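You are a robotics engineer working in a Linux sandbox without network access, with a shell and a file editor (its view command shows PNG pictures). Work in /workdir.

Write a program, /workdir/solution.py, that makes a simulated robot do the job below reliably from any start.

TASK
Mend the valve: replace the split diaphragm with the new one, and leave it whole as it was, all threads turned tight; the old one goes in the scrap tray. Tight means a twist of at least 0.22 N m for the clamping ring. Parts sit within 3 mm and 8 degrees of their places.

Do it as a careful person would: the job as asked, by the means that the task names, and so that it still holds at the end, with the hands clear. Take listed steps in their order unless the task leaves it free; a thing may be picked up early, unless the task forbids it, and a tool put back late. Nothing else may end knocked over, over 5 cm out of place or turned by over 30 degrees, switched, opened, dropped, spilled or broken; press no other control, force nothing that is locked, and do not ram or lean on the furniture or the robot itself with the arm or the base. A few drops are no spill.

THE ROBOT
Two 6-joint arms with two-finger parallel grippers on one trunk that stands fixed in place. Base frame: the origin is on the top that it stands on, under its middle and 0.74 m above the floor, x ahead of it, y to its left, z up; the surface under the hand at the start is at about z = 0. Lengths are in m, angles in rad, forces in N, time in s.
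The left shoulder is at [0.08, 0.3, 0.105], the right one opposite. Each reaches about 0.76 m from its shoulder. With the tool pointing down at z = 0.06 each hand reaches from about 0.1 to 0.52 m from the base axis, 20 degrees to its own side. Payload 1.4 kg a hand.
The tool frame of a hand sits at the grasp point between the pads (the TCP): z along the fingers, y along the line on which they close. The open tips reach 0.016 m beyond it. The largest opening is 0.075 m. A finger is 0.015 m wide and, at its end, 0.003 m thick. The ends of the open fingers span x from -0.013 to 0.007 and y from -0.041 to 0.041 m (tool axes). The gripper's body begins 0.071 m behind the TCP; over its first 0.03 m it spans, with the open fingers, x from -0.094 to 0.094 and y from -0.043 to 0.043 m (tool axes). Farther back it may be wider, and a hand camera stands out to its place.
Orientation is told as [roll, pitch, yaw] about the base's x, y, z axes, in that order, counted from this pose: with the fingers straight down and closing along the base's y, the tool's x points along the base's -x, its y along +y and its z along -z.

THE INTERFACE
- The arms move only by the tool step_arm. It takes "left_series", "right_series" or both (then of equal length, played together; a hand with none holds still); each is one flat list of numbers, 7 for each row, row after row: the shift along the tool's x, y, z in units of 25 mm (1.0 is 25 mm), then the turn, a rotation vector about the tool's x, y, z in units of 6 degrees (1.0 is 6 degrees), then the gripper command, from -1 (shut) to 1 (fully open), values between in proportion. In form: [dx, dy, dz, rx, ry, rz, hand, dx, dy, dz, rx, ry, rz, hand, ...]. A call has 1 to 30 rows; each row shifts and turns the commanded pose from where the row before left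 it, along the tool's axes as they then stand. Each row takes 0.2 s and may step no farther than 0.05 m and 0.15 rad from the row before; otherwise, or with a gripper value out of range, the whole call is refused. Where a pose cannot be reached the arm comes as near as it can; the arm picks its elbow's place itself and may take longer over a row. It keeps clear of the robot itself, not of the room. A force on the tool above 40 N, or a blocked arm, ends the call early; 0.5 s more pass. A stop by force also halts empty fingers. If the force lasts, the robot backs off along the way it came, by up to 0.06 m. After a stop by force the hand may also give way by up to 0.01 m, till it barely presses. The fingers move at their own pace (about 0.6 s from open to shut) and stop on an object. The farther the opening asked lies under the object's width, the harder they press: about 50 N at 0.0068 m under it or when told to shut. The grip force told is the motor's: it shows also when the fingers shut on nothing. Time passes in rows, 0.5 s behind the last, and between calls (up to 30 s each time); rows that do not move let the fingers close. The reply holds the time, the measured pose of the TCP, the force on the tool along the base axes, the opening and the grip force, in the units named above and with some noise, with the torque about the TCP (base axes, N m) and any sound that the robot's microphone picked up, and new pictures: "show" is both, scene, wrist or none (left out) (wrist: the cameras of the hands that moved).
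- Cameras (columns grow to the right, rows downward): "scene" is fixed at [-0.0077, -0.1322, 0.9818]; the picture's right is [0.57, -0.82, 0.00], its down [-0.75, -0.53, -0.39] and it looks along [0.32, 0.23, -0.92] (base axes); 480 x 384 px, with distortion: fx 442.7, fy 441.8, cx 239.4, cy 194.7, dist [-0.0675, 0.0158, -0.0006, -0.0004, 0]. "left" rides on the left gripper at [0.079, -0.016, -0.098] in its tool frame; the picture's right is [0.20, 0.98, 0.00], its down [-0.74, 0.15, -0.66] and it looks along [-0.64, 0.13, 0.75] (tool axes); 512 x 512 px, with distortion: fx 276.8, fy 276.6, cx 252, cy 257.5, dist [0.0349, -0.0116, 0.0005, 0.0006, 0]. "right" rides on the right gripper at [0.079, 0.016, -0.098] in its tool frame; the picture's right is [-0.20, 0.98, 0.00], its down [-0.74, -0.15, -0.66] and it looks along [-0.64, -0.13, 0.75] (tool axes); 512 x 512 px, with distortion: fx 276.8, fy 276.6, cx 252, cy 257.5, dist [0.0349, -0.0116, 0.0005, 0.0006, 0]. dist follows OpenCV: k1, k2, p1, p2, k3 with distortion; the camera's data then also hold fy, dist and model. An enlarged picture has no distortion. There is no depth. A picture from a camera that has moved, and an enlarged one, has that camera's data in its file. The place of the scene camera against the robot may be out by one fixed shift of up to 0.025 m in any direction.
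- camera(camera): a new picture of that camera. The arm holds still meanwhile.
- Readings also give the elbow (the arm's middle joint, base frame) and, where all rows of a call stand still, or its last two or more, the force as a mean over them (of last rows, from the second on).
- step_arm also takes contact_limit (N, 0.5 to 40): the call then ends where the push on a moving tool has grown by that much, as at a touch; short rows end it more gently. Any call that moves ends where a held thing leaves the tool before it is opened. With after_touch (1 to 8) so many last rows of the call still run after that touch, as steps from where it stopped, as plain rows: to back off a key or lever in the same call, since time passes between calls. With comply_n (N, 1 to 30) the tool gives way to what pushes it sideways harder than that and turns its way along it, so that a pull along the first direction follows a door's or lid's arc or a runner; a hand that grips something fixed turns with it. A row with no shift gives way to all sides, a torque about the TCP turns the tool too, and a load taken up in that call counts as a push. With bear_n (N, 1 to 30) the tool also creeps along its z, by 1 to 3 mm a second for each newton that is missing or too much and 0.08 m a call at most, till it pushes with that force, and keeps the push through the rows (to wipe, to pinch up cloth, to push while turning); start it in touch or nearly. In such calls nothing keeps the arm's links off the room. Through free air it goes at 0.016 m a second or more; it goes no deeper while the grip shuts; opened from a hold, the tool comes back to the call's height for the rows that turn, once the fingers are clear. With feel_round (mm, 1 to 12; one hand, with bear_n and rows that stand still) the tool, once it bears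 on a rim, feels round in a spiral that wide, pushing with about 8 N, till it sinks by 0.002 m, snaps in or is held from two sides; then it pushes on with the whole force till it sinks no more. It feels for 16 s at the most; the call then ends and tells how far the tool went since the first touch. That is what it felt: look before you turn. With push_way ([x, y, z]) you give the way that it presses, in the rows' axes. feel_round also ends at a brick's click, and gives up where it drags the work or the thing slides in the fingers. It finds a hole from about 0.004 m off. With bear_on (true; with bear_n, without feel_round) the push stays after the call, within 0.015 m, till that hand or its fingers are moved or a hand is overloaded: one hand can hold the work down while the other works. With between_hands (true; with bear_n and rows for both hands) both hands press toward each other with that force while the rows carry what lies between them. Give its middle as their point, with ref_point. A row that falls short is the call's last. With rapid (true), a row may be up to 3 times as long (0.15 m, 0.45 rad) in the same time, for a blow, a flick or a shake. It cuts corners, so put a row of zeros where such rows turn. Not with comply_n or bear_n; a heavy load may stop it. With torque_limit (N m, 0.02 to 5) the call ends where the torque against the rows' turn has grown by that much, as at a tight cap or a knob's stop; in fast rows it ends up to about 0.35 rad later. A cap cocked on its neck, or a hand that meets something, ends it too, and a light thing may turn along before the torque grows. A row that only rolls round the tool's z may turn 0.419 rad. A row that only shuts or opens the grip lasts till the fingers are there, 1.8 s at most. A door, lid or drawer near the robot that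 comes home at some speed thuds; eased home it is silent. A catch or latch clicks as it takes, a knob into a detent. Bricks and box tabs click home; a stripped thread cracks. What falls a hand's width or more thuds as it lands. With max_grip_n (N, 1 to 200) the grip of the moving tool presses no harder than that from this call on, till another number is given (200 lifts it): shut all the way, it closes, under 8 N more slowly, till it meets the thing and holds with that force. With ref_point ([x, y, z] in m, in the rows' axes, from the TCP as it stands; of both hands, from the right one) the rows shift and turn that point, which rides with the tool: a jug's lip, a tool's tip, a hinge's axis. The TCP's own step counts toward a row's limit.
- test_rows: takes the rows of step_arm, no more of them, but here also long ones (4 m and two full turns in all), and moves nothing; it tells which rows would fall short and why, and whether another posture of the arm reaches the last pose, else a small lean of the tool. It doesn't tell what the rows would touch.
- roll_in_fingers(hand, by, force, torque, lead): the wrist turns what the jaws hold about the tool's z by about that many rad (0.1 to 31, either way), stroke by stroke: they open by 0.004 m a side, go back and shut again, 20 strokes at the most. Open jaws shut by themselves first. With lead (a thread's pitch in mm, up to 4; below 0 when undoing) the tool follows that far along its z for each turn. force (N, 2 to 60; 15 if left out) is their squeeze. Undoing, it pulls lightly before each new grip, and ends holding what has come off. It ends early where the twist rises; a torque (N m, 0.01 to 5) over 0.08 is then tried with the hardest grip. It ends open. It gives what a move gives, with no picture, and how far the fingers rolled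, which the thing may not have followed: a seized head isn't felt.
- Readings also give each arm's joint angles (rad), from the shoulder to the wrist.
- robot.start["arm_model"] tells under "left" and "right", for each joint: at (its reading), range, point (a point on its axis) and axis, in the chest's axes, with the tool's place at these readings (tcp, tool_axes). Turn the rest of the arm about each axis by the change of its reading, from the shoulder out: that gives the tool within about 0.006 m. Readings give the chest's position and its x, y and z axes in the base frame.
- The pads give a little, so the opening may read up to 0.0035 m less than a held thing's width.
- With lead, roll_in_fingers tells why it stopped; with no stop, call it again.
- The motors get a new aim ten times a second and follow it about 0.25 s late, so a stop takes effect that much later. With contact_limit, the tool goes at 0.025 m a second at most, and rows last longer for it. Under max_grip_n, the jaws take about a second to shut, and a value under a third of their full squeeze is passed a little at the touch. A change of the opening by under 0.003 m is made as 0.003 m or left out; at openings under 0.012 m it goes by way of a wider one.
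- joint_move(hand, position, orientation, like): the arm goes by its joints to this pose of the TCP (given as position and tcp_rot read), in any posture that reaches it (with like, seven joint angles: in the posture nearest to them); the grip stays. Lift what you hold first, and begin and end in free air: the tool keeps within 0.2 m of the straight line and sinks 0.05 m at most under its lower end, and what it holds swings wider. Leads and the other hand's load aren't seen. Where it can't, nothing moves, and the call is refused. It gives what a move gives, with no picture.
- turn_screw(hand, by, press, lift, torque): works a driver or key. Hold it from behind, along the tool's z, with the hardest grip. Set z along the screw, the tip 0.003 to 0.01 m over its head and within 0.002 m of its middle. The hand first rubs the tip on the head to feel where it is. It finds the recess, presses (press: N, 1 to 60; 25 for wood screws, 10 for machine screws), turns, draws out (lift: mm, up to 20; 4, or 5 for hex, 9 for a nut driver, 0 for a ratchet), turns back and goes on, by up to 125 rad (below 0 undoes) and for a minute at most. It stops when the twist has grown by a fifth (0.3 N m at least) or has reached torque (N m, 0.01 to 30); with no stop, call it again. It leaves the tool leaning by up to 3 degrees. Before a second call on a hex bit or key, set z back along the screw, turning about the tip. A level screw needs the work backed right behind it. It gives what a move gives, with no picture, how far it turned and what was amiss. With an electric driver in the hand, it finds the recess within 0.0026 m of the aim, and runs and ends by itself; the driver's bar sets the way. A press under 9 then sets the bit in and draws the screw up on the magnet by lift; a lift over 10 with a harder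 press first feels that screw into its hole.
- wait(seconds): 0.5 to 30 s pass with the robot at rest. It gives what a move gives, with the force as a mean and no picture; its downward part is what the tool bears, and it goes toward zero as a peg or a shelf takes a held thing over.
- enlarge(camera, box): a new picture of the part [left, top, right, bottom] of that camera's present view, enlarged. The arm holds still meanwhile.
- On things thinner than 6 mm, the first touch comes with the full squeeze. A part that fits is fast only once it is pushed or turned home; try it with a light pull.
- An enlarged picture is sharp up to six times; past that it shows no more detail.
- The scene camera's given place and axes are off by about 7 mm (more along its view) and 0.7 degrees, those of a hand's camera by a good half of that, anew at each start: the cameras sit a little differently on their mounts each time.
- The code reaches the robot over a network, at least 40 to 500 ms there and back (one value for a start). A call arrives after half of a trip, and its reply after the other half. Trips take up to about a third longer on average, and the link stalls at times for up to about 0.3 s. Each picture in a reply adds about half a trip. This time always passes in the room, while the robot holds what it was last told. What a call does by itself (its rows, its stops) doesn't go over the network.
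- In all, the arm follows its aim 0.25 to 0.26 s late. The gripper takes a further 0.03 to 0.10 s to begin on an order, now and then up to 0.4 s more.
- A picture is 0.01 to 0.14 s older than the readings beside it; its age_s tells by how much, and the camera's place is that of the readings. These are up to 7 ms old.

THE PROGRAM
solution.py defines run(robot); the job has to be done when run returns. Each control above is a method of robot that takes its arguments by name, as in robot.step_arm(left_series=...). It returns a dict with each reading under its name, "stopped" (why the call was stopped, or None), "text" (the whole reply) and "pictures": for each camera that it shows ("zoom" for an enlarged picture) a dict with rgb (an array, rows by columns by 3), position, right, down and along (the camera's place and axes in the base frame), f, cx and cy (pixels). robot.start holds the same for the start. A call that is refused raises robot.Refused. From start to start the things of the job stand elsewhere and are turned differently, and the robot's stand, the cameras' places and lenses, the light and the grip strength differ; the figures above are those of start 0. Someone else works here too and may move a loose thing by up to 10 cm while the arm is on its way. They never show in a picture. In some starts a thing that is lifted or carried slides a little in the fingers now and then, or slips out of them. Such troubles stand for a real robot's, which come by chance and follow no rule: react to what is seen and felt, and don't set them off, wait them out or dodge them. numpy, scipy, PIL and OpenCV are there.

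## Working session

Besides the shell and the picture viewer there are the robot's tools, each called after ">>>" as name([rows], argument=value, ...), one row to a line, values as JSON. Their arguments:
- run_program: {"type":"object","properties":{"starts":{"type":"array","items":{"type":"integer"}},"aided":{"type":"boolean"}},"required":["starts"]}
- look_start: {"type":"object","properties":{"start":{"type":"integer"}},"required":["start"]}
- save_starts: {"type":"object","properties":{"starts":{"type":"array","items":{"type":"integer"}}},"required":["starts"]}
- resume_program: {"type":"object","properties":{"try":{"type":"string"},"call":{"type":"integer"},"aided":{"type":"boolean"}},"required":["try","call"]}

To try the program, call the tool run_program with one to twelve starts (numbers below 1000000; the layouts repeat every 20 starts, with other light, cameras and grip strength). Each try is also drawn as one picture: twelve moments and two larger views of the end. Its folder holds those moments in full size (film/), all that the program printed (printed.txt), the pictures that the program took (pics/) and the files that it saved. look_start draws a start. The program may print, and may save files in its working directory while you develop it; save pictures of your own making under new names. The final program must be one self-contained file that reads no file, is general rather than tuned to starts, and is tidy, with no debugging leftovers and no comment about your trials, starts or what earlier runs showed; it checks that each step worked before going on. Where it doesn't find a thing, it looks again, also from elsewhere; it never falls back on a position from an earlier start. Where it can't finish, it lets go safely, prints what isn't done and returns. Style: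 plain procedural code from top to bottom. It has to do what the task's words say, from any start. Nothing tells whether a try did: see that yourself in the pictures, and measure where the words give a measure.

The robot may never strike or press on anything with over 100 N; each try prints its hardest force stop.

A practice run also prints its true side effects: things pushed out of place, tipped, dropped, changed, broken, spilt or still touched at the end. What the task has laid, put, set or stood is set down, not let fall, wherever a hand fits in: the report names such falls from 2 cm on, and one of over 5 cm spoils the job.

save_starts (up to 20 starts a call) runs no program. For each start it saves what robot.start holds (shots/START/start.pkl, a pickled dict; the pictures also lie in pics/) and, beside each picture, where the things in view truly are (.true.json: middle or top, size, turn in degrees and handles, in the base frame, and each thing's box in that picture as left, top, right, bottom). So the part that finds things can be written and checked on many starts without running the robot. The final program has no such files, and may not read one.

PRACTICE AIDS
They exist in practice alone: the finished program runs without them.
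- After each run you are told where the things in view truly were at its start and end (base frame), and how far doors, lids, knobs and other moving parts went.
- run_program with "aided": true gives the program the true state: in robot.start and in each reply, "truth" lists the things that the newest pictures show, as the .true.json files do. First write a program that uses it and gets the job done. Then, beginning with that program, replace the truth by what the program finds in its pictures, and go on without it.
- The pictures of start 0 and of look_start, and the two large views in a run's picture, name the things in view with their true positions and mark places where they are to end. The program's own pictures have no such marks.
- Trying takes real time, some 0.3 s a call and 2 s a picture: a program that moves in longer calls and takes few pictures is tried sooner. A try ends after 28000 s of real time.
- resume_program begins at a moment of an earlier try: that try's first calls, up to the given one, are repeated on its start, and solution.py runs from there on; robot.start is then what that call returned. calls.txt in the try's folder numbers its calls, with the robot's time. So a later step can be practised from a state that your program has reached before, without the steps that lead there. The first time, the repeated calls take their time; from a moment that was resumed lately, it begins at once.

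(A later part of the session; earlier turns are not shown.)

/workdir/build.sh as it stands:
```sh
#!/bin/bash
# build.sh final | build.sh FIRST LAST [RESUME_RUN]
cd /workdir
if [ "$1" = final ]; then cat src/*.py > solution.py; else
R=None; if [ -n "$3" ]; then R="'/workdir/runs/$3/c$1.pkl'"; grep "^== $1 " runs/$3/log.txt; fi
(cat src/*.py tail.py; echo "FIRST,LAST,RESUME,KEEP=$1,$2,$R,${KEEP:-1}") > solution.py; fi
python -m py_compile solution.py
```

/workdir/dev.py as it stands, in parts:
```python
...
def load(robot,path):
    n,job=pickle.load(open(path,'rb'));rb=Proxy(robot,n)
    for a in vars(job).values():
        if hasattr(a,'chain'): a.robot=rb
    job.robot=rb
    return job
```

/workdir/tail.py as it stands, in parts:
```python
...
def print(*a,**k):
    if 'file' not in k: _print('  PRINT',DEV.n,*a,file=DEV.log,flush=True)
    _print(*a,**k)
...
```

```bash
cd /workdir && cat src/b_vision.py src/c_models.py src/d_maps.py
```

```text
# ---------------------------------------------------------------- outlines and solids
# An outline has a row for each edge point: the point, the edge's direction, the way to its inner
# side, two ways that both have to face the eye, the colour of its inner side and, for the flank
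# of a cylinder, the radius. A solid is convex and has a row for each of its planes. A profile
# lists the radii and heights of the corners of a convex turned piece, from the bottom up.

DARK, SLATE, BRASS = (-1 / 3,) * 3, (-1.2, -0.2, 0.9), (0.6, 0.4, -1)
RED, BLUE, ANY = (1, -0.5, -0.5), (-0.8, -0.2, 1), (0, 0, 0)


def edge_rows(points, along, inward, facing, colour, radius=0.0):
    columns = [points, along, inward, facing[0], facing[-1], colour]
    return np.column_stack([np.broadcast_to(column, points.shape) for column in columns] + [[radius] * len(points)])


def spokes(count):
    angles = np.arange(count) * 2 * np.pi / count
    return np.column_stack([np.cos(angles), np.sin(angles), np.zeros(count)])


def circle(radius, z, colour, *facing, inward=(-1, 0)):
    """A circle about the z axis. Its ways are given by their outward and upward parts."""
    out = spokes(max(10, int(2 * np.pi * radius / 0.0014)))
    points, inward, *facing = (outward * out + upward * UP for outward, upward in [(radius, z), inward, *facing])
    return edge_rows(points, np.cross(UP, out), inward, facing, colour)


def segment(start, end, inward, colour, facing=(0, 0, 0), radius=0.0):
    way = np.subtract(end, start)
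    points = np.linspace(start, end, max(2, int(norm(way) / 0.0016)))
    return edge_rows(points, way / norm(way), inward, [facing], colour, radius)


def flanks(radius, start, end, colour):
    """Both sides of a cylinder, as the eye sees them."""
    return np.vstack([segment(start, end, UP, colour, radius=sign * radius) for sign in (1, -1)])


def faces(profile):
    """The outward normals of a profile's faces, with its flat bottom and top."""
    ways = np.diff([(0, profile[0][1]), *profile, (0, profile[-1][1])], axis=0)
    return ways[:, ::-1] * [1, -1] / norm(ways, axis=1)[:, None]


def silhouette(profile, colour):
    """The edges at which a turned piece stands out against what is behind it."""
    normals, edges = faces(profile), []
    for (radius, z), lower, upper in zip(profile, normals, normals[1:]):
        edges += [circle(radius, z, colour, lower, -upper, inward=lower[::-1] * [1, -1]),
                  circle(radius, z, colour, upper, -lower, inward=upper[::-1] * [-1, 1])]
    for (radius, bottom), (other, top) in zip(profile, profile[1:]):
        if radius == other and top - bottom > 0.004:
            edges.append(flanks(radius, (bottom + 0.001) * UP, (top - 0.001) * UP, colour))
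    return np.vstack(edges)


def drum(profile):
    """A solid that lies just inside a turned piece."""
    planes = [[*(outward * out + upward * UP), 0.0003 - 0.98 * outward * radius - upward * z]
              for (outward, upward), (radius, z) in zip(faces(profile), [profile[0], *profile]) for out in spokes(16)]
    return np.unique(planes, axis=0)


def block(low, high):
    return np.vstack([np.column_stack([-np.eye(3), low]), np.column_stack([np.eye(3), np.negative(high)])])


def box_points(low, high, count):
    return np.stack(np.meshgrid(*np.linspace(low, high, count).T), -1).reshape(-1, 3)


def new_model(edges, solids, hull=None):
    return SimpleNamespace(edges=np.vstack(edges), solids=solids, hull=hull)


def turned_model(pieces, creases):
    """A part made of turned pieces, each a profile with its colour. The creases are more edges, on its faces."""
    hull = np.vstack([radius * spokes(24) + z * UP for profile, _ in pieces for radius, z in profile])
    return new_model([silhouette(*piece) for piece in pieces] + creases, [drum(profile) for profile, _ in pieces], hull)


def placed_edges(edges, T):
    directions = edges[:, 3:15].reshape(-1, 4, 3) @ T[:3, :3].T
    return np.column_stack([apply(T, edges[:, :3]), directions.reshape(-1, 12), edges[:, 15:]])


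def placed_solids(solids, T, margin=0.0):
    return [(planes - margin * norm(planes[:, :3], axis=1)[:, None] * [0, 0, 0, 1]) @ inv(T) for planes in solids]


def hidden(points, eye, solids):
    """Which points have one of the solids between them and the eye."""
    result = np.zeros(points.shape[:-1], bool)
    for planes in solids:
        here, there = points @ planes[:, :3].T + planes[:, 3], planes[:, :3] @ eye + planes[:, 3]
        crossing = here / (here - there + 1e-12)
        enters = np.where(here > 0, np.where(there > 0, 2, crossing), 0).max(-1)
        result |= enters < np.where(there > 0, crossing, 1).min(-1)
    return result


# ---------------------------------------------------------------- pictures

# A fit has the share of the outline that lies on edges, and as its score how many more of its points do than do not.
Fit = namedtuple("Fit", "pose share score")


def camera_pose(picture):
    return frame(nearest_rotation([picture["right"], picture["down"], picture["along"]]), picture["position"])


def white_of(pixels):
    """The colour of the grey top, taken from the brighter half of these pixels."""
    pixels = pixels.reshape(-1, 3).astype(np.float32) + 1
    pixels = pixels[pixels.sum(1) >= np.median(pixels.sum(1))]
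    hues = pixels / pixels.sum(1, keepdims=True)
    off = np.abs(hues - np.median(hues, 0)).sum(1)
    return np.median(pixels[off <= np.median(off)], 0)


def new_view(picture, pose, white, solids=()):
    """A picture in which the top is white, with its grain, the camera's pose and the solids that block its sight."""
    image = picture["rgb"] / np.float32(white)
    grain = np.median(np.abs(np.diff(image.mean(2), axis=0)))
    return SimpleNamespace(image=image, grain=grain, lens=picture, pose=pose, screens=list(solids))


def project(view, points):
    X, lens = apply(inv(view.pose), points), view.lens
    x, y = (X[..., k] / np.maximum(X[..., 2], 1e-3) for k in (0, 1))
    if "dist" in lens:
        k1, k2, p1, p2, k3 = lens["dist"]
        r2 = np.minimum(x * x + y * y, 2.5)
        k = 1 + k1 * r2 + k2 * r2 ** 2 + k3 * r2 ** 3
        x, y = x * k + 2 * p1 * x * y + p2 * (r2 + 2 * x * x), y * k + p1 * (r2 + 2 * y * y) + 2 * p2 * x * y
    return np.stack([lens["f"] * x + lens["cx"], lens.get("fy", lens["f"]) * y + lens["cy"]], -1)


def in_picture(view, uv):
    return ((uv > 3) & (uv < np.array(view.image.shape[1::-1]) - 4)).all(-1)


def pixels_per_metre(view, T):
    return view.lens["f"] / norm(T[:3, 3] - view.pose[:3, 3])


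def sample(image, uv):
    grid = np.clip(uv, -10, 2000).reshape(len(uv), -1, 2).astype(np.float32)
    return cv2.remap(image, grid, None, cv2.INTER_LINEAR, borderMode=cv2.BORDER_REPLICATE).reshape(*uv.shape[:-1], 3)


def outline(view, model, T):
    """The edge points that the view shows of a model at T, thinned out where they crowd.

    Returns the points, their pixels, inward normals and colours, and the share of the outline that is in sight.
    """
    eye, edges = view.pose[:3, 3], placed_edges(model.edges, T)
    facing = (edges[:, 9:15].reshape(-1, 2, 3) * (eye - edges[:, None, :3])).sum(2).min(1) >= 0
    points, along, inward, _, colour, radius = np.split(edges[facing], [3, 6, 9, 15, 18], axis=1)
    across = np.cross(along, eye - points)
    distance = norm(across, axis=1, keepdims=True)
    sine = np.minimum(np.abs(radius) / distance, 1)
    out = (sine * np.cross(across, along) + np.sign(radius) * np.sqrt(1 - sine ** 2) * across) / distance
    points, inward = points + np.abs(radius) * out, np.where(radius != 0, -out, inward)
    exposed = ~hidden(points, eye, placed_solids(model.solids, T))
    uv = project(view, points)
    seen = exposed & in_picture(view, uv) & ~hidden(points, eye, view.screens)
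    normals = (project(view, points + 1e-4 * along) - uv)[:, ::-1] * [-1, 1]
    normals *= np.sign(((project(view, points + 1e-4 * inward) - uv) * normals).sum(1))[:, None]
    normals /= norm(normals, axis=1, keepdims=True) + 1e-12
    cells = np.round(uv[seen] / max(2, 0.0013 * pixels_per_metre(view, T))) @ [1, 1000]
    apart = np.flatnonzero(seen)[np.unique(cells, return_index=True)[1]]
    return points[apart], uv[apart], normals[apart], colour[apart], seen.sum() / exposed.sum()


def edge_strength(contrast, colour):
    """How much more of its colour an edge's inner side has than its outer side."""
    return np.where(np.abs(colour).sum(-1) > 0, (contrast * colour).sum(-1), norm(contrast, axis=-1) / 1.7)


def nearest_edges(view, uv, normals, colour, reach, length):
    """For each outline point, the distance along its normal to an edge in the picture, and a weight."""
    steps = np.arange(-reach - 3, reach + 3.01, 0.5)
    beside = np.arange(-length, length + 1)[:, None] * (normals[:, ::-1] * [-1, 1])[:, None, None]
    profiles = sample(view.image, uv[:, None, None] + steps[:, None, None] * normals[:, None, None] + beside).mean(2)
    kernel = np.arange(-6, 7) / 2 * np.exp(-np.arange(-6, 7) ** 2 / 8)
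    slopes = np.lib.stride_tricks.sliding_window_view(profiles, 13, axis=1) @ (2 * kernel / np.abs(kernel).sum())
    strength, steps = edge_strength(slopes, colour[:, None]), steps[7:-7]
    before, here, after = strength[:, :-2], strength[:, 1:-1], strength[:, 2:]
    peaks = np.where((here > before) & (here >= after) & (here > max(0.02, 2 * view.grain)), here, 0)
    best = np.arange(len(uv)), (np.sqrt(peaks) * np.exp(-0.5 * (steps / (0.6 * reach)) ** 2)).argmax(1)
    between = 0.25 * (before - after) / np.minimum(before - 2 * here + after, -1e-9)
    return steps[best[1]] + np.clip(between[best], -0.25, 0.25), np.minimum(peaks[best] / 0.08, 1)


def fit(view, model, start, spread, reach):
    """Move a model from the start pose onto the picture's edges, from as far as the reach.

    The spread is the expected error along and about the model's axes.
    """
    def pose(x):
        return start @ frame(turn(x[3:]), x[:3])

    scale = pixels_per_metre(view, start)
    close = max(1.2, 0.0003 * scale)
    x, prior = np.zeros(6), np.diag(np.square(1.5 * close / np.array(spread)))
    for pixels in np.ceil(np.geomspace(max(3, reach * scale), max(3, 1.5 * close), 5)):
        points, uv, normals, colour, shown = outline(view, model, pose(x))
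        if shown < 0.25:
            return Fit(start, 0.0, -np.inf)
        distances, weights = nearest_edges(view, uv, normals, colour, pixels, round(2 * close))
        own = apply(inv(pose(x)), points)
        J = np.column_stack([((project(view, apply(pose(x + 1e-5 * e), own)) - uv) * normals).sum(1) / 1e-5
                             for e in np.eye(6)])
        step = np.zeros(6)
        for tolerance in np.geomspace(pixels, max(0.6 * close, pixels / 6), 6):
            trust = weights / (1 + ((distances - J @ step) / tolerance) ** 2) ** 2
            step = np.linalg.solve(J.T @ (J * trust[:, None]) + prior, J.T @ (trust * distances) - prior @ x)
        x = x + step
    on_edge = (np.abs(distances - J @ step) < close) & (weights > 0)
    return Fit(pose(x), on_edge.mean() * min(1, shown / 0.45), on_edge.sum() - (~on_edge).sum())


def level_grid(radius, step):
    ticks = np.arange(-int(radius / step), int(radius / step) + 1) * step
    return np.array([[x, y, 0] for x in ticks for y in ticks])


def locate(view, model, guesses, radius, spread, step=0.0015):
    """Search round each guess, level and within the radius, and return the best fit of the most promising poses."""
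    blur = max(1, 0.5 * step * pixels_per_metre(view, guesses[len(guesses) // 2]))
    image, offsets, found = cv2.GaussianBlur(view.image, (0, 0), blur), level_grid(radius, step), []
    for guess in guesses:
        points, _, normals, colour, shown = outline(view, model, guess)
        if shown > 0.25:
            uv, across = project(view, points + offsets[:, None]), 1.2 * blur * normals
            along = across[:, ::-1] * [-1, 1]
            strength = edge_strength(sample(image, uv + across) - sample(image, uv - across), colour)
            clutter = np.abs(edge_strength(sample(image, uv + along) - sample(image, uv - along), colour))
            scores = (np.tanh(strength / 0.1) - 0.7 * np.tanh(clutter / 0.1) - 0.1).sum(1)
            found.append((scores.max(), shift(*offsets[scores.argmax()]) @ guess))
    fits = [fit(view, model, T, spread, 1.5 * step) for _, T in sorted(found, key=lambda pair: -pair[0])[:6]]
    return max(fits, key=lambda found: found.score, default=Fit(guesses[0], 0.0, -np.inf))


# ---------------------------------------------------------------- the shapes of the things

ABOVE, BELOW, BESIDE, BEVEL = (0, 1), (0, -1), (1, 0), (1, 1)     # the ways that a turned piece's faces look
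LUG = (-0.008, 0.018, 0.0085), (0.008, 0.026, 0.028)              # the coil's lug, from corner to corner


def finger_model(width):
    edges, solids = [], []
    for side in (1, -1):
        tip, knee, root = (np.array([x, side * (width / 2 + y), z]) for x, y, z in
                           [(0.006, 0.00298, 0.013), (0.00624, 0.00774, -0.01409), (0.00639, 0.02322, -0.051)])
        for a, b in [(tip, knee), (knee, root)]:
            edges.append(segment(a + 0.06 * (b - a), a + 0.88 * (b - a), [0, -side, 0], DARK))
        edges.append(segment(tip - [0, side * 0.0023, 0], tip - [0, side * 0.0017, 0], -UP, DARK))
        common = [[1, 0, 0, -0.0065], [0, -side, 0, width / 2], [-1, 0, 0.75, -0.014], [0, 0, 1, -0.0135]]
        solids += [np.array(common + [[0, side, 0.176, -width / 2 - 0.0053], [0, 0, -1, -0.016]]),
                   np.array(common + [[0, side, 0.42, -width / 2 - 0.002], [0, 0, -1, -0.1], [0, 0, 1, 0.013]])]
    return new_model(edges, solids)


def body_model():
    """The valve's body on its base plate, with the ports along x. A label hides a long side's lower edge."""
    plate = [segment([0.085, -0.051, z], [0.085, 0.051, z], [-1, 0, 0], SLATE, [facing, 0, 0])[::3]
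             for z, facing in [(0.005, 1), (PLATE_TOP, -1)]]
    plate += [segment([a, 0.0551, z], [b, 0.0551, z], [0, -1, 0], SLATE, [0, facing, 0])[::3] for a, b, z, facing in
              [(-0.081, -0.058, 0.005, 1), (0.058, 0.081, 0.005, 1), (-0.081, 0.081, PLATE_TOP, -1)]]
    screws = [placed_edges(circle(0.00126, 0.0409, DARK, ABOVE), shift(0.03855, y)) for y in (0.01704, -0.01704)]
    edges = np.vstack(plate + screws + [flanks(0.01032, [0.052, 0, 0.0258], [0.063, 0, 0.0258], BRASS)])
    port = placed_solids([drum([(0.0103, 0), (0.0103, 0.068)])], frame(turn([0, np.pi / 2, 0]), (0, 0, 0.0258)))
    clamp = block([0.034, -0.022, 0], [0.043, 0.022, 0.039])
    solids = [drum([(0.021, 0.01), (0.021, 0.039)]), *port, clamp, *placed_solids([*port, clamp], spin(np.pi))]
    for angle in np.arange(12) * np.pi / 6:
        solids += placed_solids([block([0.0172, -0.005, 0.038], [0.02, 0.005, 0.0475])], spin(angle))
    return new_model([edges, placed_edges(edges, spin(np.pi))], solids)


def cap_model():
    return turned_model([([(0.012, 0), (0.01275, 0.0007), (0.01275, 0.0127), (0.0114, 0.014)], RED)],
                        [circle(0.0063, 0, DARK, BELOW)])


def coil_model():
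    """The coil has steel washers at both ends, its lug toward +y and its label toward -y."""
    winding = [(0.0184, 0.0018), (0.019, 0.0024), (0.019, 0.0342), (0.0184, 0.0348)]
    creases = [circle(0.017, 0.0017, DARK, BELOW, BESIDE, inward=ABOVE), circle(0.00845, 0.0009, DARK, BELOW),
               circle(0.017, 0.0349, DARK, ABOVE, BESIDE, inward=BELOW), circle(0.00845, 0.0357, DARK, ABOVE)]
    model = turned_model([([(0.017, 0), (0.017, 0.0366)], ANY), (winding, DARK)], creases)
    model.solids = [drum(winding), block(*LUG)]
    model.hull = np.vstack([model.hull, box_points(*LUG, 2)])
    return model


def ring_model():
    creases = [circle(0.022, 0, ANY, BELOW), circle(0.0089, 0.02, ANY, ABOVE), circle(0.0237, 0.02, ANY, ABOVE, BESIDE)]
    return turned_model([([(0.0245, 0.0002), (0.0245, 0.0192), (0.0237, 0.02)], BRASS)], creases)


def tube_model():
    flange, stem = [(0.01945, 0.0004), (0.01945, 0.0035)], [(0.008, 0.002), (0.008, 0.0472), (0.0068, 0.0484)]
    tip = [(0.005, 0.047), (0.005, 0.0568), (0.0038, 0.058)]
    creases = [circle(0.008, 0, ANY, BELOW), circle(*flange[0], ANY, BELOW, BESIDE),
               circle(*flange[1], ANY, ABOVE, BESIDE), circle(*stem[1], ANY, BESIDE, BEVEL),
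               circle(*tip[1], ANY, BESIDE, BEVEL), circle(*tip[2], ANY, ABOVE, BEVEL)]
    return turned_model([(flange, ANY), (stem, ANY), (tip, ANY)], creases)


def diaphragm_model(colour):
    disc, washer = [(0.0165, 0.0003), (0.0165, 0.003), (0.0158, 0.0038)], [(0.009, 0.003), (0.009, 0.0049)]
    stem = [(0.0056, 0.003), (0.0056, 0.0265), (0.0041, 0.028)]
    creases = [circle(*washer[1], ANY, ABOVE, BESIDE), circle(*stem[1], ANY, BESIDE, BEVEL),
               circle(*stem[2], ANY, ABOVE, BEVEL)]
    return turned_model([(disc, colour), (washer, ANY), (stem, ANY)], creases)


def new_part(name, model, seat, width, grip, tilts=(0, np.pi / 2, np.pi)):
    """The seat is the height of its bottom in the valve, and the pads grip it that far above its bottom.

    The tilts are those at which it can rest: upright, lying and perhaps upside down. The room is how far the hand
    should keep from other things when it takes the part.
    """
    return SimpleNamespace(name=name, model=model, seat=seat, width=width, grip=grip, tilts=tilts,
                           height=model.hull[:, 2].max(), pose=None, held=None, yaw=0.0, side=np.pi / 2, room=0.006)


PLATE_TOP, BODY_TOP, TRAY_FLOOR, TRAY_TOP, SCRAP_TOP = 0.0145, 0.048, 0.004, 0.012, 0.028
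PLATE_SIZE, TRAY_SIZE, SCRAP_SIZE = np.array([[0.17, 0.11], [0.24, 0.21], [0.13, 0.11]])
BODY = body_model()


def turn_coil(view, model, T):
    """The coil's pose, turned about its axis until its bright label and its dark lug match the view.

    Also returns how clearly the label's bold line is the upper one: below zero, the coil is upside down.
    """
    def lightness(points):
        points = apply(T, points)
        uv, solids = project(view, points), view.screens + placed_solids(model.solids[:1], T)
        seen = in_picture(view, uv) & ~hidden(points, view.pose[:3, 3], solids)
        return seen * np.clip((sample(view.image, uv).mean(2) - 0.42) / 0.15, -1, 1)

    ways, eye = spokes(180), apply(inv(T), view.pose[:3, 3])
    wall = lightness(0.019 * ways[:, None] + np.linspace(0.0108, 0.0258, 30)[:, None] * UP)
    wall[ways @ eye < 0.019 + 0.12 * norm(eye[:2])] = 0
    lug = lightness([apply(spin(np.arctan2(-x, y)), box_points(*LUG, 6)) for x, y, _ in ways])
    label = ways @ ways.T < -np.cos(1.05)
    scores = label @ wall.mean(1) - 20 * np.maximum(lug, 0).mean(1)
    x, y, _ = np.exp(4 * (scores - scores.max())) @ ways
    return T @ spin(np.arctan2(-x, y)), label[scores.argmax()] @ (wall[:, :15] - wall[:, 15:]).mean(1)


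# ---------------------------------------------------------------- maps of the top

CELL = 0.0025
CELLS = np.stack(np.meshgrid(np.arange(0, 0.66, CELL), np.arange(-0.42, 0.7, CELL), [0.0], indexing="ij"), -1)[:, :, 0]


def top_view(view, height):
    """For each cell at that height: whether the view shows it, its brightness, warmth and redness."""
    points, eye = CELLS + height * UP, view.pose[:3, 3]
    uv = project(view, points)
    seen = in_picture(view, uv) & (norm(points - eye, axis=2) < 2.2 * (eye[2] - height))
    seen[seen] = ~hidden(points[seen], eye, view.screens)
    r, g, b = cv2.split(sample(cv2.GaussianBlur(view.image, (0, 0), 1), uv))
    total = r + g + b + 0.05
    return seen, total / 3, (r - b) / total, (r - g) / total


def find_rectangle(evidence, size):
    """The pose of the rectangle that a map of +1 (yes), -1 (no) and 0 (not seen) bears out best, or None."""
    ticks = np.arange(-int(0.75 * size[0] / CELL), int(0.75 * size[0] / CELL) + 1) * CELL
    x, y = np.meshgrid(ticks, ticks, indexing="ij")
    best, least = None, 0.45
    for yaw in np.arange(0, np.pi, 0.05):
        c, s = np.cos(yaw), np.sin(yaw)
        inside = np.float32((np.abs(c * x + s * y) < size[0] / 2) & (np.abs(c * y - s * x) < size[1] / 2))
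        scores = cv2.filter2D(np.float32(evidence), -1, inside / inside.sum(), borderType=cv2.BORDER_CONSTANT)
        if scores.max() > least:
            best, least = shift(*CELLS.reshape(-1, 3)[scores.argmax()]) @ spin(yaw), scores.max()
    return best


def depth_inside(T, size, points):
    """How far points lie inside a rectangle at T."""
    return (size / 2 - np.abs(apply(inv(T), points)[..., :2])).min(-1)


def standouts(view, near):
    """Places on the top, the nearer ones first, at which the view shows something with edges all round."""
    smooth = cv2.GaussianBlur(view.image, (0, 0), 1.2)
    slopes = np.array(np.gradient(smooth, axis=(0, 1)))
    slopes /= np.sqrt(np.square(slopes).sum((0, 3), keepdims=True) + 0.02 ** 2)
    xx, xy, yy = (cv2.GaussianBlur((slopes[i] * slopes[j]).sum(2), (0, 0), 13) for i, j in [(0, 0), (0, 1), (1, 1)])
    roundness = (xx + yy) / 2 - np.hypot((xx - yy) / 2, xy)
    seen = top_view(view, 0.012)[0]
    strength = seen * sample(cv2.merge([roundness] * 3), project(view, CELLS + 0.012 * UP))[..., 0]
    peaks = CELLS[(strength > 0.02) & (strength == cv2.dilate(strength, np.ones((13, 13))))]
    return peaks[norm(peaks - near, axis=1).argsort()][:12]


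def spot_valve(view, spread):
    """The valve's pose, where the view shows a red cap over a dark base plate, or None."""
    seen, _, _, redness = top_view(view, 0.108)
    count, labels = cv2.connectedComponents(np.uint8(seen & (redness > 0.12)))
    blobs = [CELLS[labels == k] for k in range(1, count)]
    turns = [spin(yaw) for yaw in np.arange(0, np.pi, 0.07)]
    found = [locate(view, BODY, [shift(*blob.mean(0)) @ T for T in turns], 0.021, spread, 0.0035)
             for blob in blobs if 0.00025 < len(blob) * CELL ** 2 < 0.0015]
    best = max(found, key=lambda found: found.share, default=Fit(None, 0.0, 0))
    return best.pose if best.share > 0.6 else None
```

```bash
cd /workdir && rm -rf src_049 && cp -r src src_049 && ./build.sh final && grep -nE "open\(|pickle|truth|import |exec\(" solution.py; wc -l solution.py; md5sum solution.py
```

```text
6:from collections import namedtuple
7:from contextlib import suppress
8:from itertools import product
9:from types import SimpleNamespace
11:import cv2
12:import numpy as np
13:from numpy.linalg import inv, norm
14:from scipy.optimize import least_squares
15:from scipy.spatial.transform import Rotation
1698 solution.py
597b4cbd8454cfa4638795f2fd4f07b9  solution.py
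```

>>> run_program(starts=[200,201,202,203,204,205,206,207,208,209,210,211])

```text
start 200: the program ran to its end; ended at 1123 s after 573 calls; force stops 0; side effects: none; picture: runs/050_start200/film.png
truly, at the start (base frame, m): returned valve body middle [0.198, 0.054, 0.024], turned -145.0 degrees; new diaphragm middle [0.281, 0.202, 0.019], turned 41.0 degrees; solenoid coil middle [0.2, 0.051, 0.077], turned -145.0 degrees; clamping ring middle [0.198, 0.054, 0.049], turned -145.0 degrees; coil cap middle [0.198, 0.054, 0.104], turned -145.0 degrees; scrap tray top [0.306, -0.139, 0.004], turned -61.0 degrees; valve repair tray middle [0.298, 0.293, 0.006], turned -94.0 degrees; scrap tray middle [0.306, -0.139, 0.014], turned -61.0 degrees; solenoid valve leaflet middle [0.603, 0.131, 0.133], turned -94.0 degrees
truly, at the end (base frame, m): returned valve body middle [0.198, 0.054, 0.024], turned -145.0 degrees; solenoid coil middle [0.201, 0.052, 0.077], turned -145.0 degrees; clamping ring middle [0.198, 0.054, 0.049], turned -121.0 degrees; coil cap middle [0.198, 0.055, 0.104], turned -145.0 degrees; split diaphragm middle [0.28, -0.126, 0.018], turned -147.0 degrees; scrap tray top [0.306, -0.139, 0.004], turned -61.0 degrees; valve repair tray middle [0.298, 0.293, 0.006], turned -94.0 degrees; solenoid valve leaflet middle [0.603, 0.131, 0.133], turned -94.0 degrees; scrap tray middle [0.306, -0.139, 0.014], turned -61.0 degrees
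The ring was turned tight with 0.35 N m.
The valve is mended.

start 201: the program ran to its end; ended at 1169 s after 601 calls; force stops 0; side effects: none; picture: runs/050_start201/film.png
truly, at the start (base frame, m): returned valve body middle [0.281, 0.124, 0.024], turned -76.0 degrees; new diaphragm middle [0.325, 0.375, 0.019], turned 85.0 degrees; solenoid coil middle [0.284, 0.125, 0.077], turned -76.0 degrees; clamping ring middle [0.281, 0.124, 0.049], turned -76.0 degrees; coil cap middle [0.281, 0.124, 0.104], turned -76.0 degrees; scrap tray top [0.339, -0.08, 0.004], turned -82.0 degrees; valve repair tray middle [0.303, 0.4, 0.006], turned -78.0 degrees; scrap tray middle [0.339, -0.08, 0.014], turned -82.0 degrees; solenoid valve leaflet middle [0.579, 0.09, 0.133], turned -80.0 degrees
truly, at the end (base frame, m): returned valve body middle [0.281, 0.124, 0.024], turned -76.0 degrees; solenoid coil middle [0.284, 0.124, 0.077], turned -78.0 degrees; clamping ring middle [0.281, 0.124, 0.049], turned -53.0 degrees; coil cap middle [0.281, 0.124, 0.104], turned -77.0 degrees; split diaphragm middle [0.321, -0.058, 0.018], turned -92.0 degrees; scrap tray top [0.339, -0.08, 0.004], turned -82.0 degrees; valve repair tray middle [0.303, 0.4, 0.006], turned -78.0 degrees; solenoid valve leaflet middle [0.579, 0.09, 0.133], turned -80.0 degrees; scrap tray middle [0.339, -0.08, 0.014], turned -82.0 degrees
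The ring was turned tight with 0.35 N m.
The valve is mended.

start 202: the program ran to its end; ended at 1350 s after 622 calls; force stops 0; side effects: none; picture: runs/050_start202/film.png
truly, at the start (base frame, m): returned valve body middle [0.223, 0.108, 0.024], turned -63.0 degrees; new diaphragm middle [0.285, 0.361, 0.019], turned 56.0 degrees; solenoid coil middle [0.226, 0.11, 0.077], turned -63.0 degrees; clamping ring middle [0.223, 0.108, 0.049], turned -63.0 degrees; coil cap middle [0.223, 0.108, 0.104], turned -63.0 degrees; scrap tray top [0.369, -0.112, 0.004], turned -109.0 degrees; valve repair tray middle [0.317, 0.378, 0.006], turned -98.0 degrees; solenoid valve leaflet middle [0.587, 0.232, 0.133], turned -95.0 degrees; scrap tray middle [0.369, -0.112, 0.014], turned -109.0 degrees
truly, at the end (base frame, m): returned valve body middle [0.223, 0.108, 0.024], turned -63.0 degrees; solenoid coil middle [0.227, 0.11, 0.077], turned -64.0 degrees; clamping ring middle [0.223, 0.108, 0.049], turned -39.0 degrees; coil cap middle [0.223, 0.108, 0.104], turned -64.0 degrees; split diaphragm middle [0.366, -0.084, 0.018], turned -64.0 degrees; scrap tray top [0.369, -0.112, 0.004], turned -109.0 degrees; valve repair tray middle [0.317, 0.378, 0.006], turned -98.0 degrees; solenoid valve leaflet middle [0.587, 0.232, 0.133], turned -95.0 degrees; scrap tray middle [0.369, -0.112, 0.014], turned -109.0 degrees
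The ring was turned tight with 0.35 N m.
The valve is mended.

start 203: the program ran to its end; ended at 1163 s after 612 calls; force stops 0; side effects: none; picture: runs/050_start203/film.png
truly, at the start (base frame, m): returned valve body middle [0.291, 0.114, 0.024], turned -105.0 degrees; new diaphragm middle [0.309, 0.26, 0.019], turned -44.0 degrees; solenoid coil middle [0.295, 0.113, 0.077], turned -105.0 degrees; clamping ring middle [0.291, 0.114, 0.049], turned -105.0 degrees; coil cap middle [0.291, 0.114, 0.104], turned -105.0 degrees; scrap tray top [0.334, -0.111, 0.004], turned -91.0 degrees; valve repair tray middle [0.337, 0.356, 0.006], turned -92.0 degrees; scrap tray middle [0.334, -0.111, 0.014], turned -91.0 degrees; solenoid valve leaflet middle [0.609, 0.058, 0.133], turned -89.0 degrees
truly, at the end (base frame, m): returned valve body middle [0.291, 0.114, 0.024], turned -105.0 degrees; solenoid coil middle [0.295, 0.113, 0.077], turned -106.0 degrees; clamping ring middle [0.291, 0.114, 0.049], turned -85.0 degrees; coil cap middle [0.292, 0.113, 0.104], turned -105.0 degrees; split diaphragm middle [0.323, -0.09, 0.018], turned -122.0 degrees; scrap tray top [0.334, -0.111, 0.004], turned -91.0 degrees; valve repair tray middle [0.337, 0.356, 0.006], turned -92.0 degrees; scrap tray middle [0.334, -0.111, 0.014], turned -91.0 degrees; solenoid valve leaflet middle [0.609, 0.058, 0.133], turned -89.0 degrees
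The ring was turned tight with 0.36 N m.
The valve is mended.

start 204: the program ran to its end; ended at 1232 s after 605 calls; force stops 0; side effects: none; picture: runs/050_start204/film.png
truly, at the start (base frame, m): returned valve body middle [0.343, 0.201, 0.024], turned -115.0 degrees; new diaphragm middle [0.32, 0.403, 0.019], turned 50.0 degrees; solenoid coil middle [0.347, 0.199, 0.077], turned -115.0 degrees; clamping ring middle [0.343, 0.201, 0.049], turned -115.0 degrees; coil cap middle [0.343, 0.201, 0.104], turned -115.0 degrees; scrap tray top [0.361, -0.027, 0.004], turned -58.0 degrees; valve repair tray middle [0.342, 0.496, 0.006], turned -104.0 degrees; solenoid valve leaflet middle [0.626, 0.174, 0.133], turned -89.0 degrees; scrap tray middle [0.361, -0.027, 0.014], turned -58.0 degrees
truly, at the end (base frame, m): returned valve body middle [0.343, 0.201, 0.024], turned -115.0 degrees; solenoid coil middle [0.346, 0.199, 0.077], turned -114.0 degrees; clamping ring middle [0.343, 0.201, 0.049], turned -90.0 degrees; coil cap middle [0.343, 0.201, 0.104], turned -116.0 degrees; split diaphragm middle [0.336, -0.015, 0.018], turned -146.0 degrees; scrap tray top [0.361, -0.027, 0.004], turned -58.0 degrees; valve repair tray middle [0.342, 0.496, 0.006], turned -104.0 degrees; solenoid valve leaflet middle [0.626, 0.174, 0.133], turned -89.0 degrees; scrap tray middle [0.361, -0.027, 0.014], turned -58.0 degrees
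The ring was turned tight with 0.34 N m.
The valve is mended.

start 205: the program ran to its end; ended at 1255 s after 609 calls; force stops 0; side effects: none; picture: runs/050_start205/film.png
truly, at the start (base frame, m): returned valve body middle [0.354, 0.085, 0.024], turned -95.0 degrees; new diaphragm middle [0.334, 0.234, 0.019], turned -91.0 degrees; solenoid coil middle [0.358, 0.084, 0.077], turned -95.0 degrees; clamping ring middle [0.354, 0.085, 0.049], turned -95.0 degrees; coil cap middle [0.354, 0.085, 0.104], turned -95.0 degrees; scrap tray top [0.315, -0.194, 0.004], turned -95.0 degrees; valve repair tray middle [0.33, 0.324, 0.006], turned -96.0 degrees; scrap tray middle [0.315, -0.194, 0.014], turned -95.0 degrees; solenoid valve leaflet middle [0.565, 0.15, 0.133], turned -90.0 degrees
truly, at the end (base frame, m): returned valve body middle [0.354, 0.085, 0.024], turned -95.0 degrees; solenoid coil middle [0.357, 0.085, 0.077], turned -94.0 degrees; clamping ring middle [0.354, 0.085, 0.049], turned -69.0 degrees; coil cap middle [0.354, 0.085, 0.104], turned -95.0 degrees; split diaphragm middle [0.308, -0.175, 0.018], turned -121.0 degrees; scrap tray top [0.315, -0.195, 0.004], turned -95.0 degrees; valve repair tray middle [0.33, 0.324, 0.006], turned -96.0 degrees; scrap tray middle [0.315, -0.195, 0.014], turned -95.0 degrees; solenoid valve leaflet middle [0.565, 0.15, 0.133], turned -90.0 degrees
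The ring was turned tight with 0.34 N m.
The valve is mended.

start 206: the program ran to its end; ended at 1662 s after 742 calls; force stops 0; side effects: none; picture: runs/050_start206/film.png
truly, at the start (base frame, m): returned valve body middle [0.274, 0.144, 0.024], turned -148.0 degrees; new diaphragm middle [0.307, 0.296, 0.019], turned -154.0 degrees; solenoid coil middle [0.276, 0.141, 0.077], turned -148.0 degrees; clamping ring middle [0.274, 0.144, 0.049], turned -148.0 degrees; coil cap middle [0.274, 0.144, 0.104], turned -148.0 degrees; solenoid valve leaflet middle [0.564, 0.286, 0.133], turned -88.0 degrees; valve repair tray middle [0.294, 0.393, 0.006], turned -76.0 degrees; scrap tray middle [0.358, -0.106, 0.014], turned -62.0 degrees
truly, at the end (base frame, m): returned valve body middle [0.274, 0.144, 0.024], turned -148.0 degrees; core tube middle [0.273, 0.143, 0.077], turned -148.0 degrees; solenoid coil middle [0.275, 0.14, 0.077], turned -148.0 degrees; clamping ring middle [0.274, 0.144, 0.049], turned -132.0 degrees; coil cap middle [0.273, 0.143, 0.104], turned -149.0 degrees; valve repair tray middle [0.294, 0.393, 0.006], turned -76.0 degrees; solenoid valve leaflet middle [0.564, 0.286, 0.133], turned -88.0 degrees; scrap tray middle [0.358, -0.106, 0.014], turned -62.0 degrees
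The ring was turned tight with 0.36 N m.
Trying to put the coil on: stopped in row 7 (left hand): the held thing left the tool; the commanded pose is now the measured one
Trying to put the coil on: something is in the way
The valve is mended.

start 207: the program ran to its end; ended at 1426 s after 603 calls; force stops 0; side effects: none; picture: runs/050_start207/film.png
truly, at the start (base frame, m): returned valve body middle [0.276, 0.147, 0.024], turned -145.0 degrees; new diaphragm middle [0.305, 0.415, 0.019], turned 134.0 degrees; solenoid coil middle [0.278, 0.144, 0.077], turned -145.0 degrees; clamping ring middle [0.276, 0.147, 0.049], turned -145.0 degrees; coil cap middle [0.276, 0.147, 0.104], turned -145.0 degrees; scrap tray top [0.312, -0.077, 0.004], turned -109.0 degrees; solenoid valve leaflet middle [0.583, 0.154, 0.133], turned -80.0 degrees; valve repair tray middle [0.295, 0.467, 0.006], turned -79.0 degrees; scrap tray middle [0.312, -0.077, 0.014], turned -109.0 degrees
truly, at the end (base frame, m): returned valve body middle [0.276, 0.147, 0.024], turned -145.0 degrees; new diaphragm middle [0.276, 0.146, 0.056], turned 75.0 degrees; core tube middle [0.277, 0.146, 0.077], turned 150.0 degrees; solenoid coil middle [0.278, 0.143, 0.077], turned -145.0 degrees; clamping ring middle [0.276, 0.147, 0.049], turned -120.0 degrees; coil cap middle [0.277, 0.146, 0.104], turned -145.0 degrees; split diaphragm middle [0.309, -0.051, 0.018], turned -164.0 degrees; scrap tray top [0.312, -0.077, 0.004], turned -109.0 degrees; valve repair tray middle [0.295, 0.467, 0.006], turned -79.0 degrees; solenoid valve leaflet middle [0.583, 0.154, 0.133], turned -80.0 degrees; scrap tray middle [0.312, -0.077, 0.014], turned -109.0 degrees
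Looking for the core tube: it is not seen where it was
The ring was turned tight with 0.40 N m.
The valve is mended.

start 208: the program ran to its end; ended at 1258 s after 614 calls; force stops 0; side effects: none; picture: runs/050_start208/film.png
truly, at the start (base frame, m): returned valve body middle [0.409, 0.169, 0.024], turned -108.0 degrees; new diaphragm middle [0.314, 0.411, 0.019], turned 49.0 degrees; solenoid coil middle [0.413, 0.168, 0.077], turned -108.0 degrees; clamping ring middle [0.409, 0.169, 0.049], turned -108.0 degrees; coil cap middle [0.409, 0.169, 0.104], turned -108.0 degrees; valve repair tray middle [0.337, 0.448, 0.006], turned -77.0 degrees; solenoid valve leaflet middle [0.611, 0.213, 0.133], turned -87.0 degrees; scrap tray middle [0.34, -0.099, 0.014], turned -119.0 degrees
truly, at the end (base frame, m): returned valve body middle [0.409, 0.169, 0.024], turned -108.0 degrees; solenoid coil middle [0.412, 0.168, 0.077], turned -107.0 degrees; clamping ring middle [0.409, 0.169, 0.049], turned -85.0 degrees; coil cap middle [0.409, 0.168, 0.104], turned -109.0 degrees; split diaphragm middle [0.344, -0.075, 0.018], turned -141.0 degrees; scrap tray top [0.34, -0.099, 0.004], turned -119.0 degrees; valve repair tray middle [0.337, 0.448, 0.006], turned -77.0 degrees; solenoid valve leaflet middle [0.611, 0.213, 0.133], turned -87.0 degrees; scrap tray middle [0.34, -0.099, 0.014], turned -119.0 degrees
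The ring was turned tight with 0.34 N m.
The valve is mended.

start 209: the program ran to its end; ended at 1212 s after 579 calls; force stops 0; side effects: none; picture: runs/050_start209/film.png
truly, at the start (base frame, m): returned valve body middle [0.235, 0.01, 0.024], turned -48.0 degrees; new diaphragm middle [0.307, 0.174, 0.019], turned -63.0 degrees; solenoid coil middle [0.238, 0.013, 0.077], turned -48.0 degrees; clamping ring middle [0.235, 0.01, 0.049], turned -48.0 degrees; coil cap middle [0.235, 0.01, 0.104], turned -48.0 degrees; scrap tray top [0.256, -0.246, 0.004], turned -71.0 degrees; valve repair tray middle [0.299, 0.258, 0.006], turned -87.0 degrees; scrap tray middle [0.256, -0.246, 0.014], turned -71.0 degrees; solenoid valve leaflet middle [0.537, 0.123, 0.133], turned -88.0 degrees
truly, at the end (base frame, m): returned valve body middle [0.235, 0.01, 0.024], turned -48.0 degrees; solenoid coil middle [0.238, 0.014, 0.077], turned -49.0 degrees; clamping ring middle [0.235, 0.01, 0.049], turned -26.0 degrees; coil cap middle [0.235, 0.011, 0.104], turned -48.0 degrees; split diaphragm middle [0.247, -0.238, 0.018], turned -61.0 degrees; scrap tray top [0.257, -0.25, 0.004], turned -71.0 degrees; valve repair tray middle [0.299, 0.258, 0.006], turned -87.0 degrees; scrap tray middle [0.257, -0.25, 0.014], turned -71.0 degrees; solenoid valve leaflet middle [0.537, 0.123, 0.133], turned -88.0 degrees
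The ring was turned tight with 0.34 N m.
The valve is mended.

start 210: the program ran to its end; ended at 1172 s after 596 calls; force stops 0; side effects: none; picture: runs/050_start210/film.png
truly, at the start (base frame, m): returned valve body middle [0.197, 0.073, 0.024], turned -39.0 degrees; new diaphragm middle [0.338, 0.365, 0.019], turned -37.0 degrees; solenoid coil middle [0.199, 0.076, 0.077], turned -39.0 degrees; clamping ring middle [0.197, 0.073, 0.049], turned -39.0 degrees; coil cap middle [0.197, 0.073, 0.104], turned -39.0 degrees; scrap tray top [0.374, -0.141, 0.004], turned -57.0 degrees; valve repair tray middle [0.367, 0.389, 0.006], turned -84.0 degrees; scrap tray middle [0.374, -0.141, 0.014], turned -57.0 degrees; solenoid valve leaflet middle [0.619, 0.131, 0.133], turned -93.0 degrees
truly, at the end (base frame, m): returned valve body middle [0.196, 0.073, 0.024], turned -40.0 degrees; solenoid coil middle [0.199, 0.075, 0.077], turned -39.0 degrees; clamping ring middle [0.196, 0.073, 0.049], turned -19.0 degrees; coil cap middle [0.196, 0.072, 0.104], turned -40.0 degrees; split diaphragm middle [0.35, -0.132, 0.018], turned -37.0 degrees; scrap tray top [0.374, -0.141, 0.004], turned -57.0 degrees; valve repair tray middle [0.367, 0.389, 0.006], turned -84.0 degrees; solenoid valve leaflet middle [0.619, 0.131, 0.133], turned -93.0 degrees; scrap tray middle [0.374, -0.141, 0.014], turned -57.0 degrees
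The ring was turned tight with 0.36 N m.
The valve is mended.

start 211: the program ran to its end; ended at 1270 s after 651 calls; force stops 0; side effects: none; picture: runs/050_start211/film.png
truly, at the start (base frame, m): returned valve body middle [0.219, 0.066, 0.024], turned -133.0 degrees; new diaphragm middle [0.333, 0.329, 0.019], turned -8.0 degrees; solenoid coil middle [0.222, 0.064, 0.077], turned -133.0 degrees; clamping ring middle [0.219, 0.066, 0.049], turned -133.0 degrees; coil cap middle [0.219, 0.066, 0.104], turned -133.0 degrees; scrap tray top [0.297, -0.205, 0.004], turned -52.0 degrees; valve repair tray middle [0.353, 0.354, 0.006], turned -84.0 degrees; scrap tray middle [0.297, -0.205, 0.014], turned -52.0 degrees; solenoid valve leaflet middle [0.575, -0.014, 0.133], turned -91.0 degrees
truly, at the end (base frame, m): returned valve body middle [0.219, 0.066, 0.024], turned -133.0 degrees; solenoid coil middle [0.222, 0.064, 0.077], turned -134.0 degrees; clamping ring middle [0.219, 0.066, 0.049], turned -148.0 degrees; coil cap middle [0.219, 0.066, 0.104], turned -133.0 degrees; split diaphragm middle [0.294, -0.183, 0.018], turned -143.0 degrees; scrap tray top [0.297, -0.205, 0.004], turned -52.0 degrees; valve repair tray middle [0.353, 0.354, 0.006], turned -84.0 degrees; scrap tray middle [0.297, -0.205, 0.014], turned -52.0 degrees; solenoid valve leaflet middle [0.575, -0.014, 0.133], turned -91.0 degrees
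The ring was turned tight with 0.39 N m.
The valve is mended.
```

```bash
cd /workdir && md5sum solution.py && ls runs/050_start206 runs/050_start206/film && cat runs/050_start206/printed.txt && ls runs/050_start206/pics | wc -l && grep -n -iE "left the tool|thud|fell|drop" runs/050_start206/calls.txt | cut -c1-250 | head
```

```text
597b4cbd8454cfa4638795f2fd4f07b9  solution.py
runs/050_start206:
calls.txt
film
film.png
pics
printed.txt
solution.py

runs/050_start206/film:
00_0s.png
01_50s.png
02_106s.png
03_173s.png
04_254s.png
05_400s.png
06_553s.png
07_805s.png
08_948s.png
09_1170s.png
10_1369s.png
11_1662s.png
The ring was turned tight with 0.36 N m.
Trying to put the coil on: stopped in row 7 (left hand): the held thing left the tool; the commanded pose is now the measured one
Trying to put the coil on: something is in the way
The valve is mended.
300
```

View /workdir/runs/050_start206/film.png

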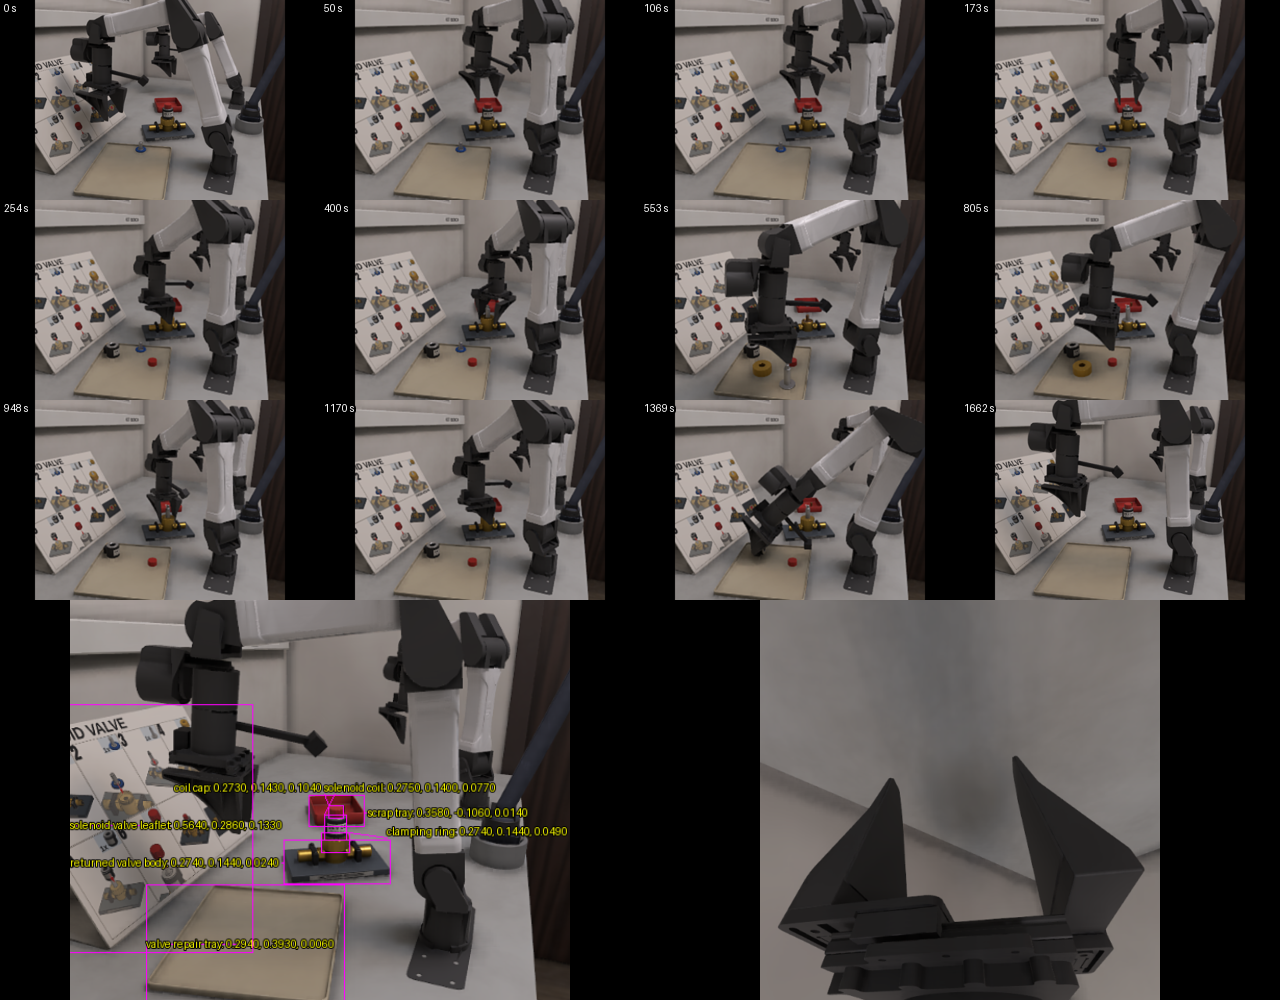

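View /workdir/runs/050_start211/film.png

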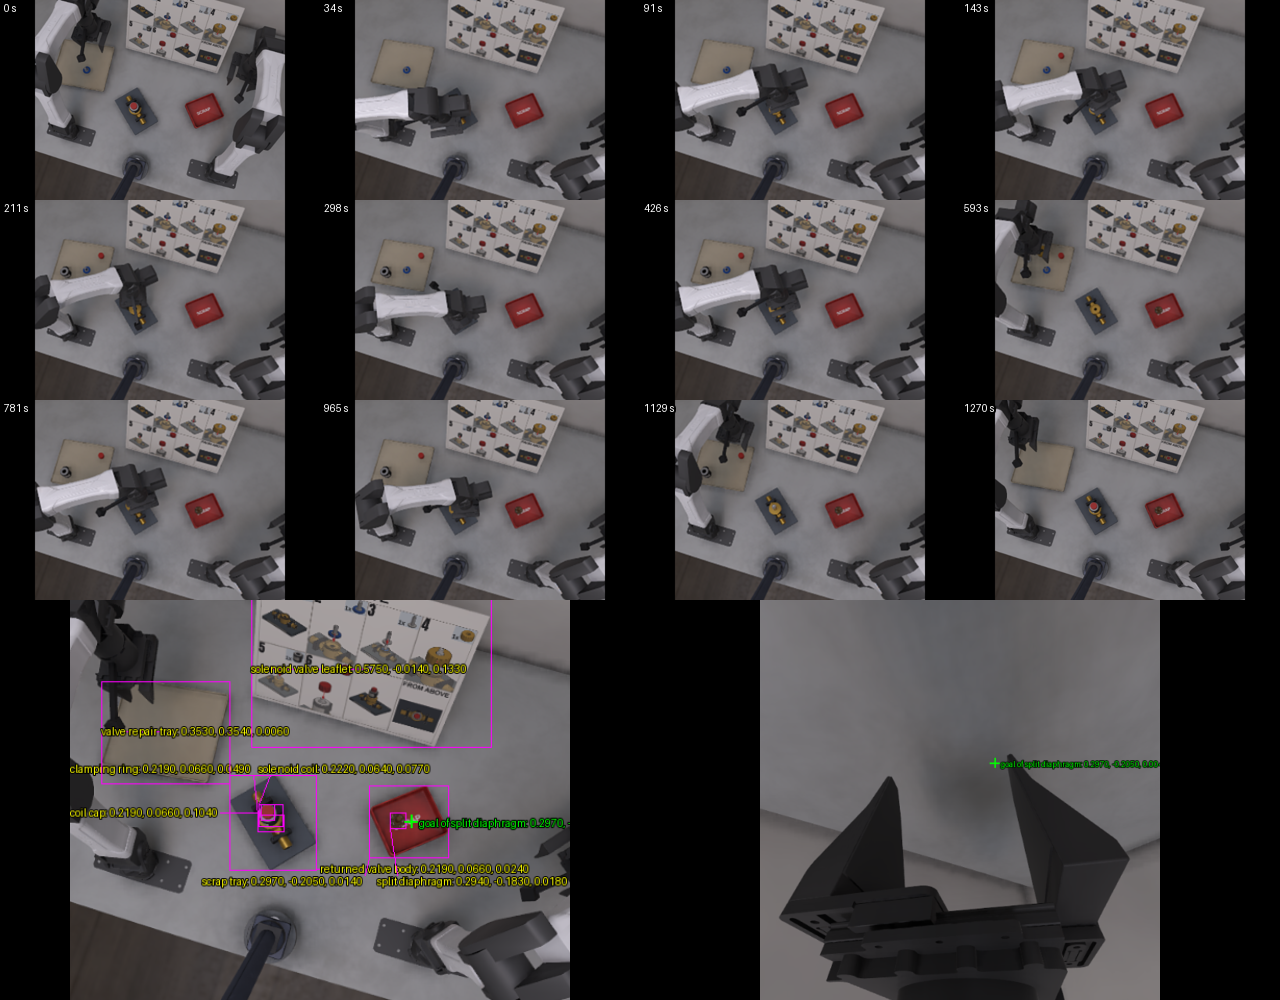

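```bash
cd /workdir && ls runs/050_start206/pics | head -8; ls runs/050_start206/pics | tail -4; head -5 runs/050_start206/calls.txt | cut -c1-200; cat > /tmp/q.py <<'E'
import glob,json,numpy as np,cv2
rows=[]
for f in sorted(glob.glob('/workdir/runs/050_start206/pics/*.json')):
    try: d=json.load(open(f))
    except Exception: continue
    p=d.get('position')
    if p and p[1]<0.03 and p[2]<0.4: rows.append(f[:-5]+'.png');print(f.split('/')[-1],np.round(p,3))
ims=[cv2.resize(cv2.imread(f),(400,400)) for f in rows[-4:]]
cv2.imwrite('/workdir/v/s206.png',np.hstack(ims))
E
python /tmp/q.py
```

```text
000_left.json
000_left.png
000_right.json
000_right.png
000_scene.json
000_scene.png
004_zoom.json
004_zoom.png
801_zoom.json
801_zoom.png
802_zoom.json
802_zoom.png
1 3.4 s step_arm
2 7.9 s step_arm
3 8.2 s enlarge
4 8.9 s camera
5 10.8 s step_arm
000_right.json [ 0.32  -0.278  0.223]
299_left.json [ 0.288 -0.022  0.182]
300_zoom.json [ 0.288 -0.022  0.182]
313_zoom.json [ 0.266 -0.008  0.183]
```

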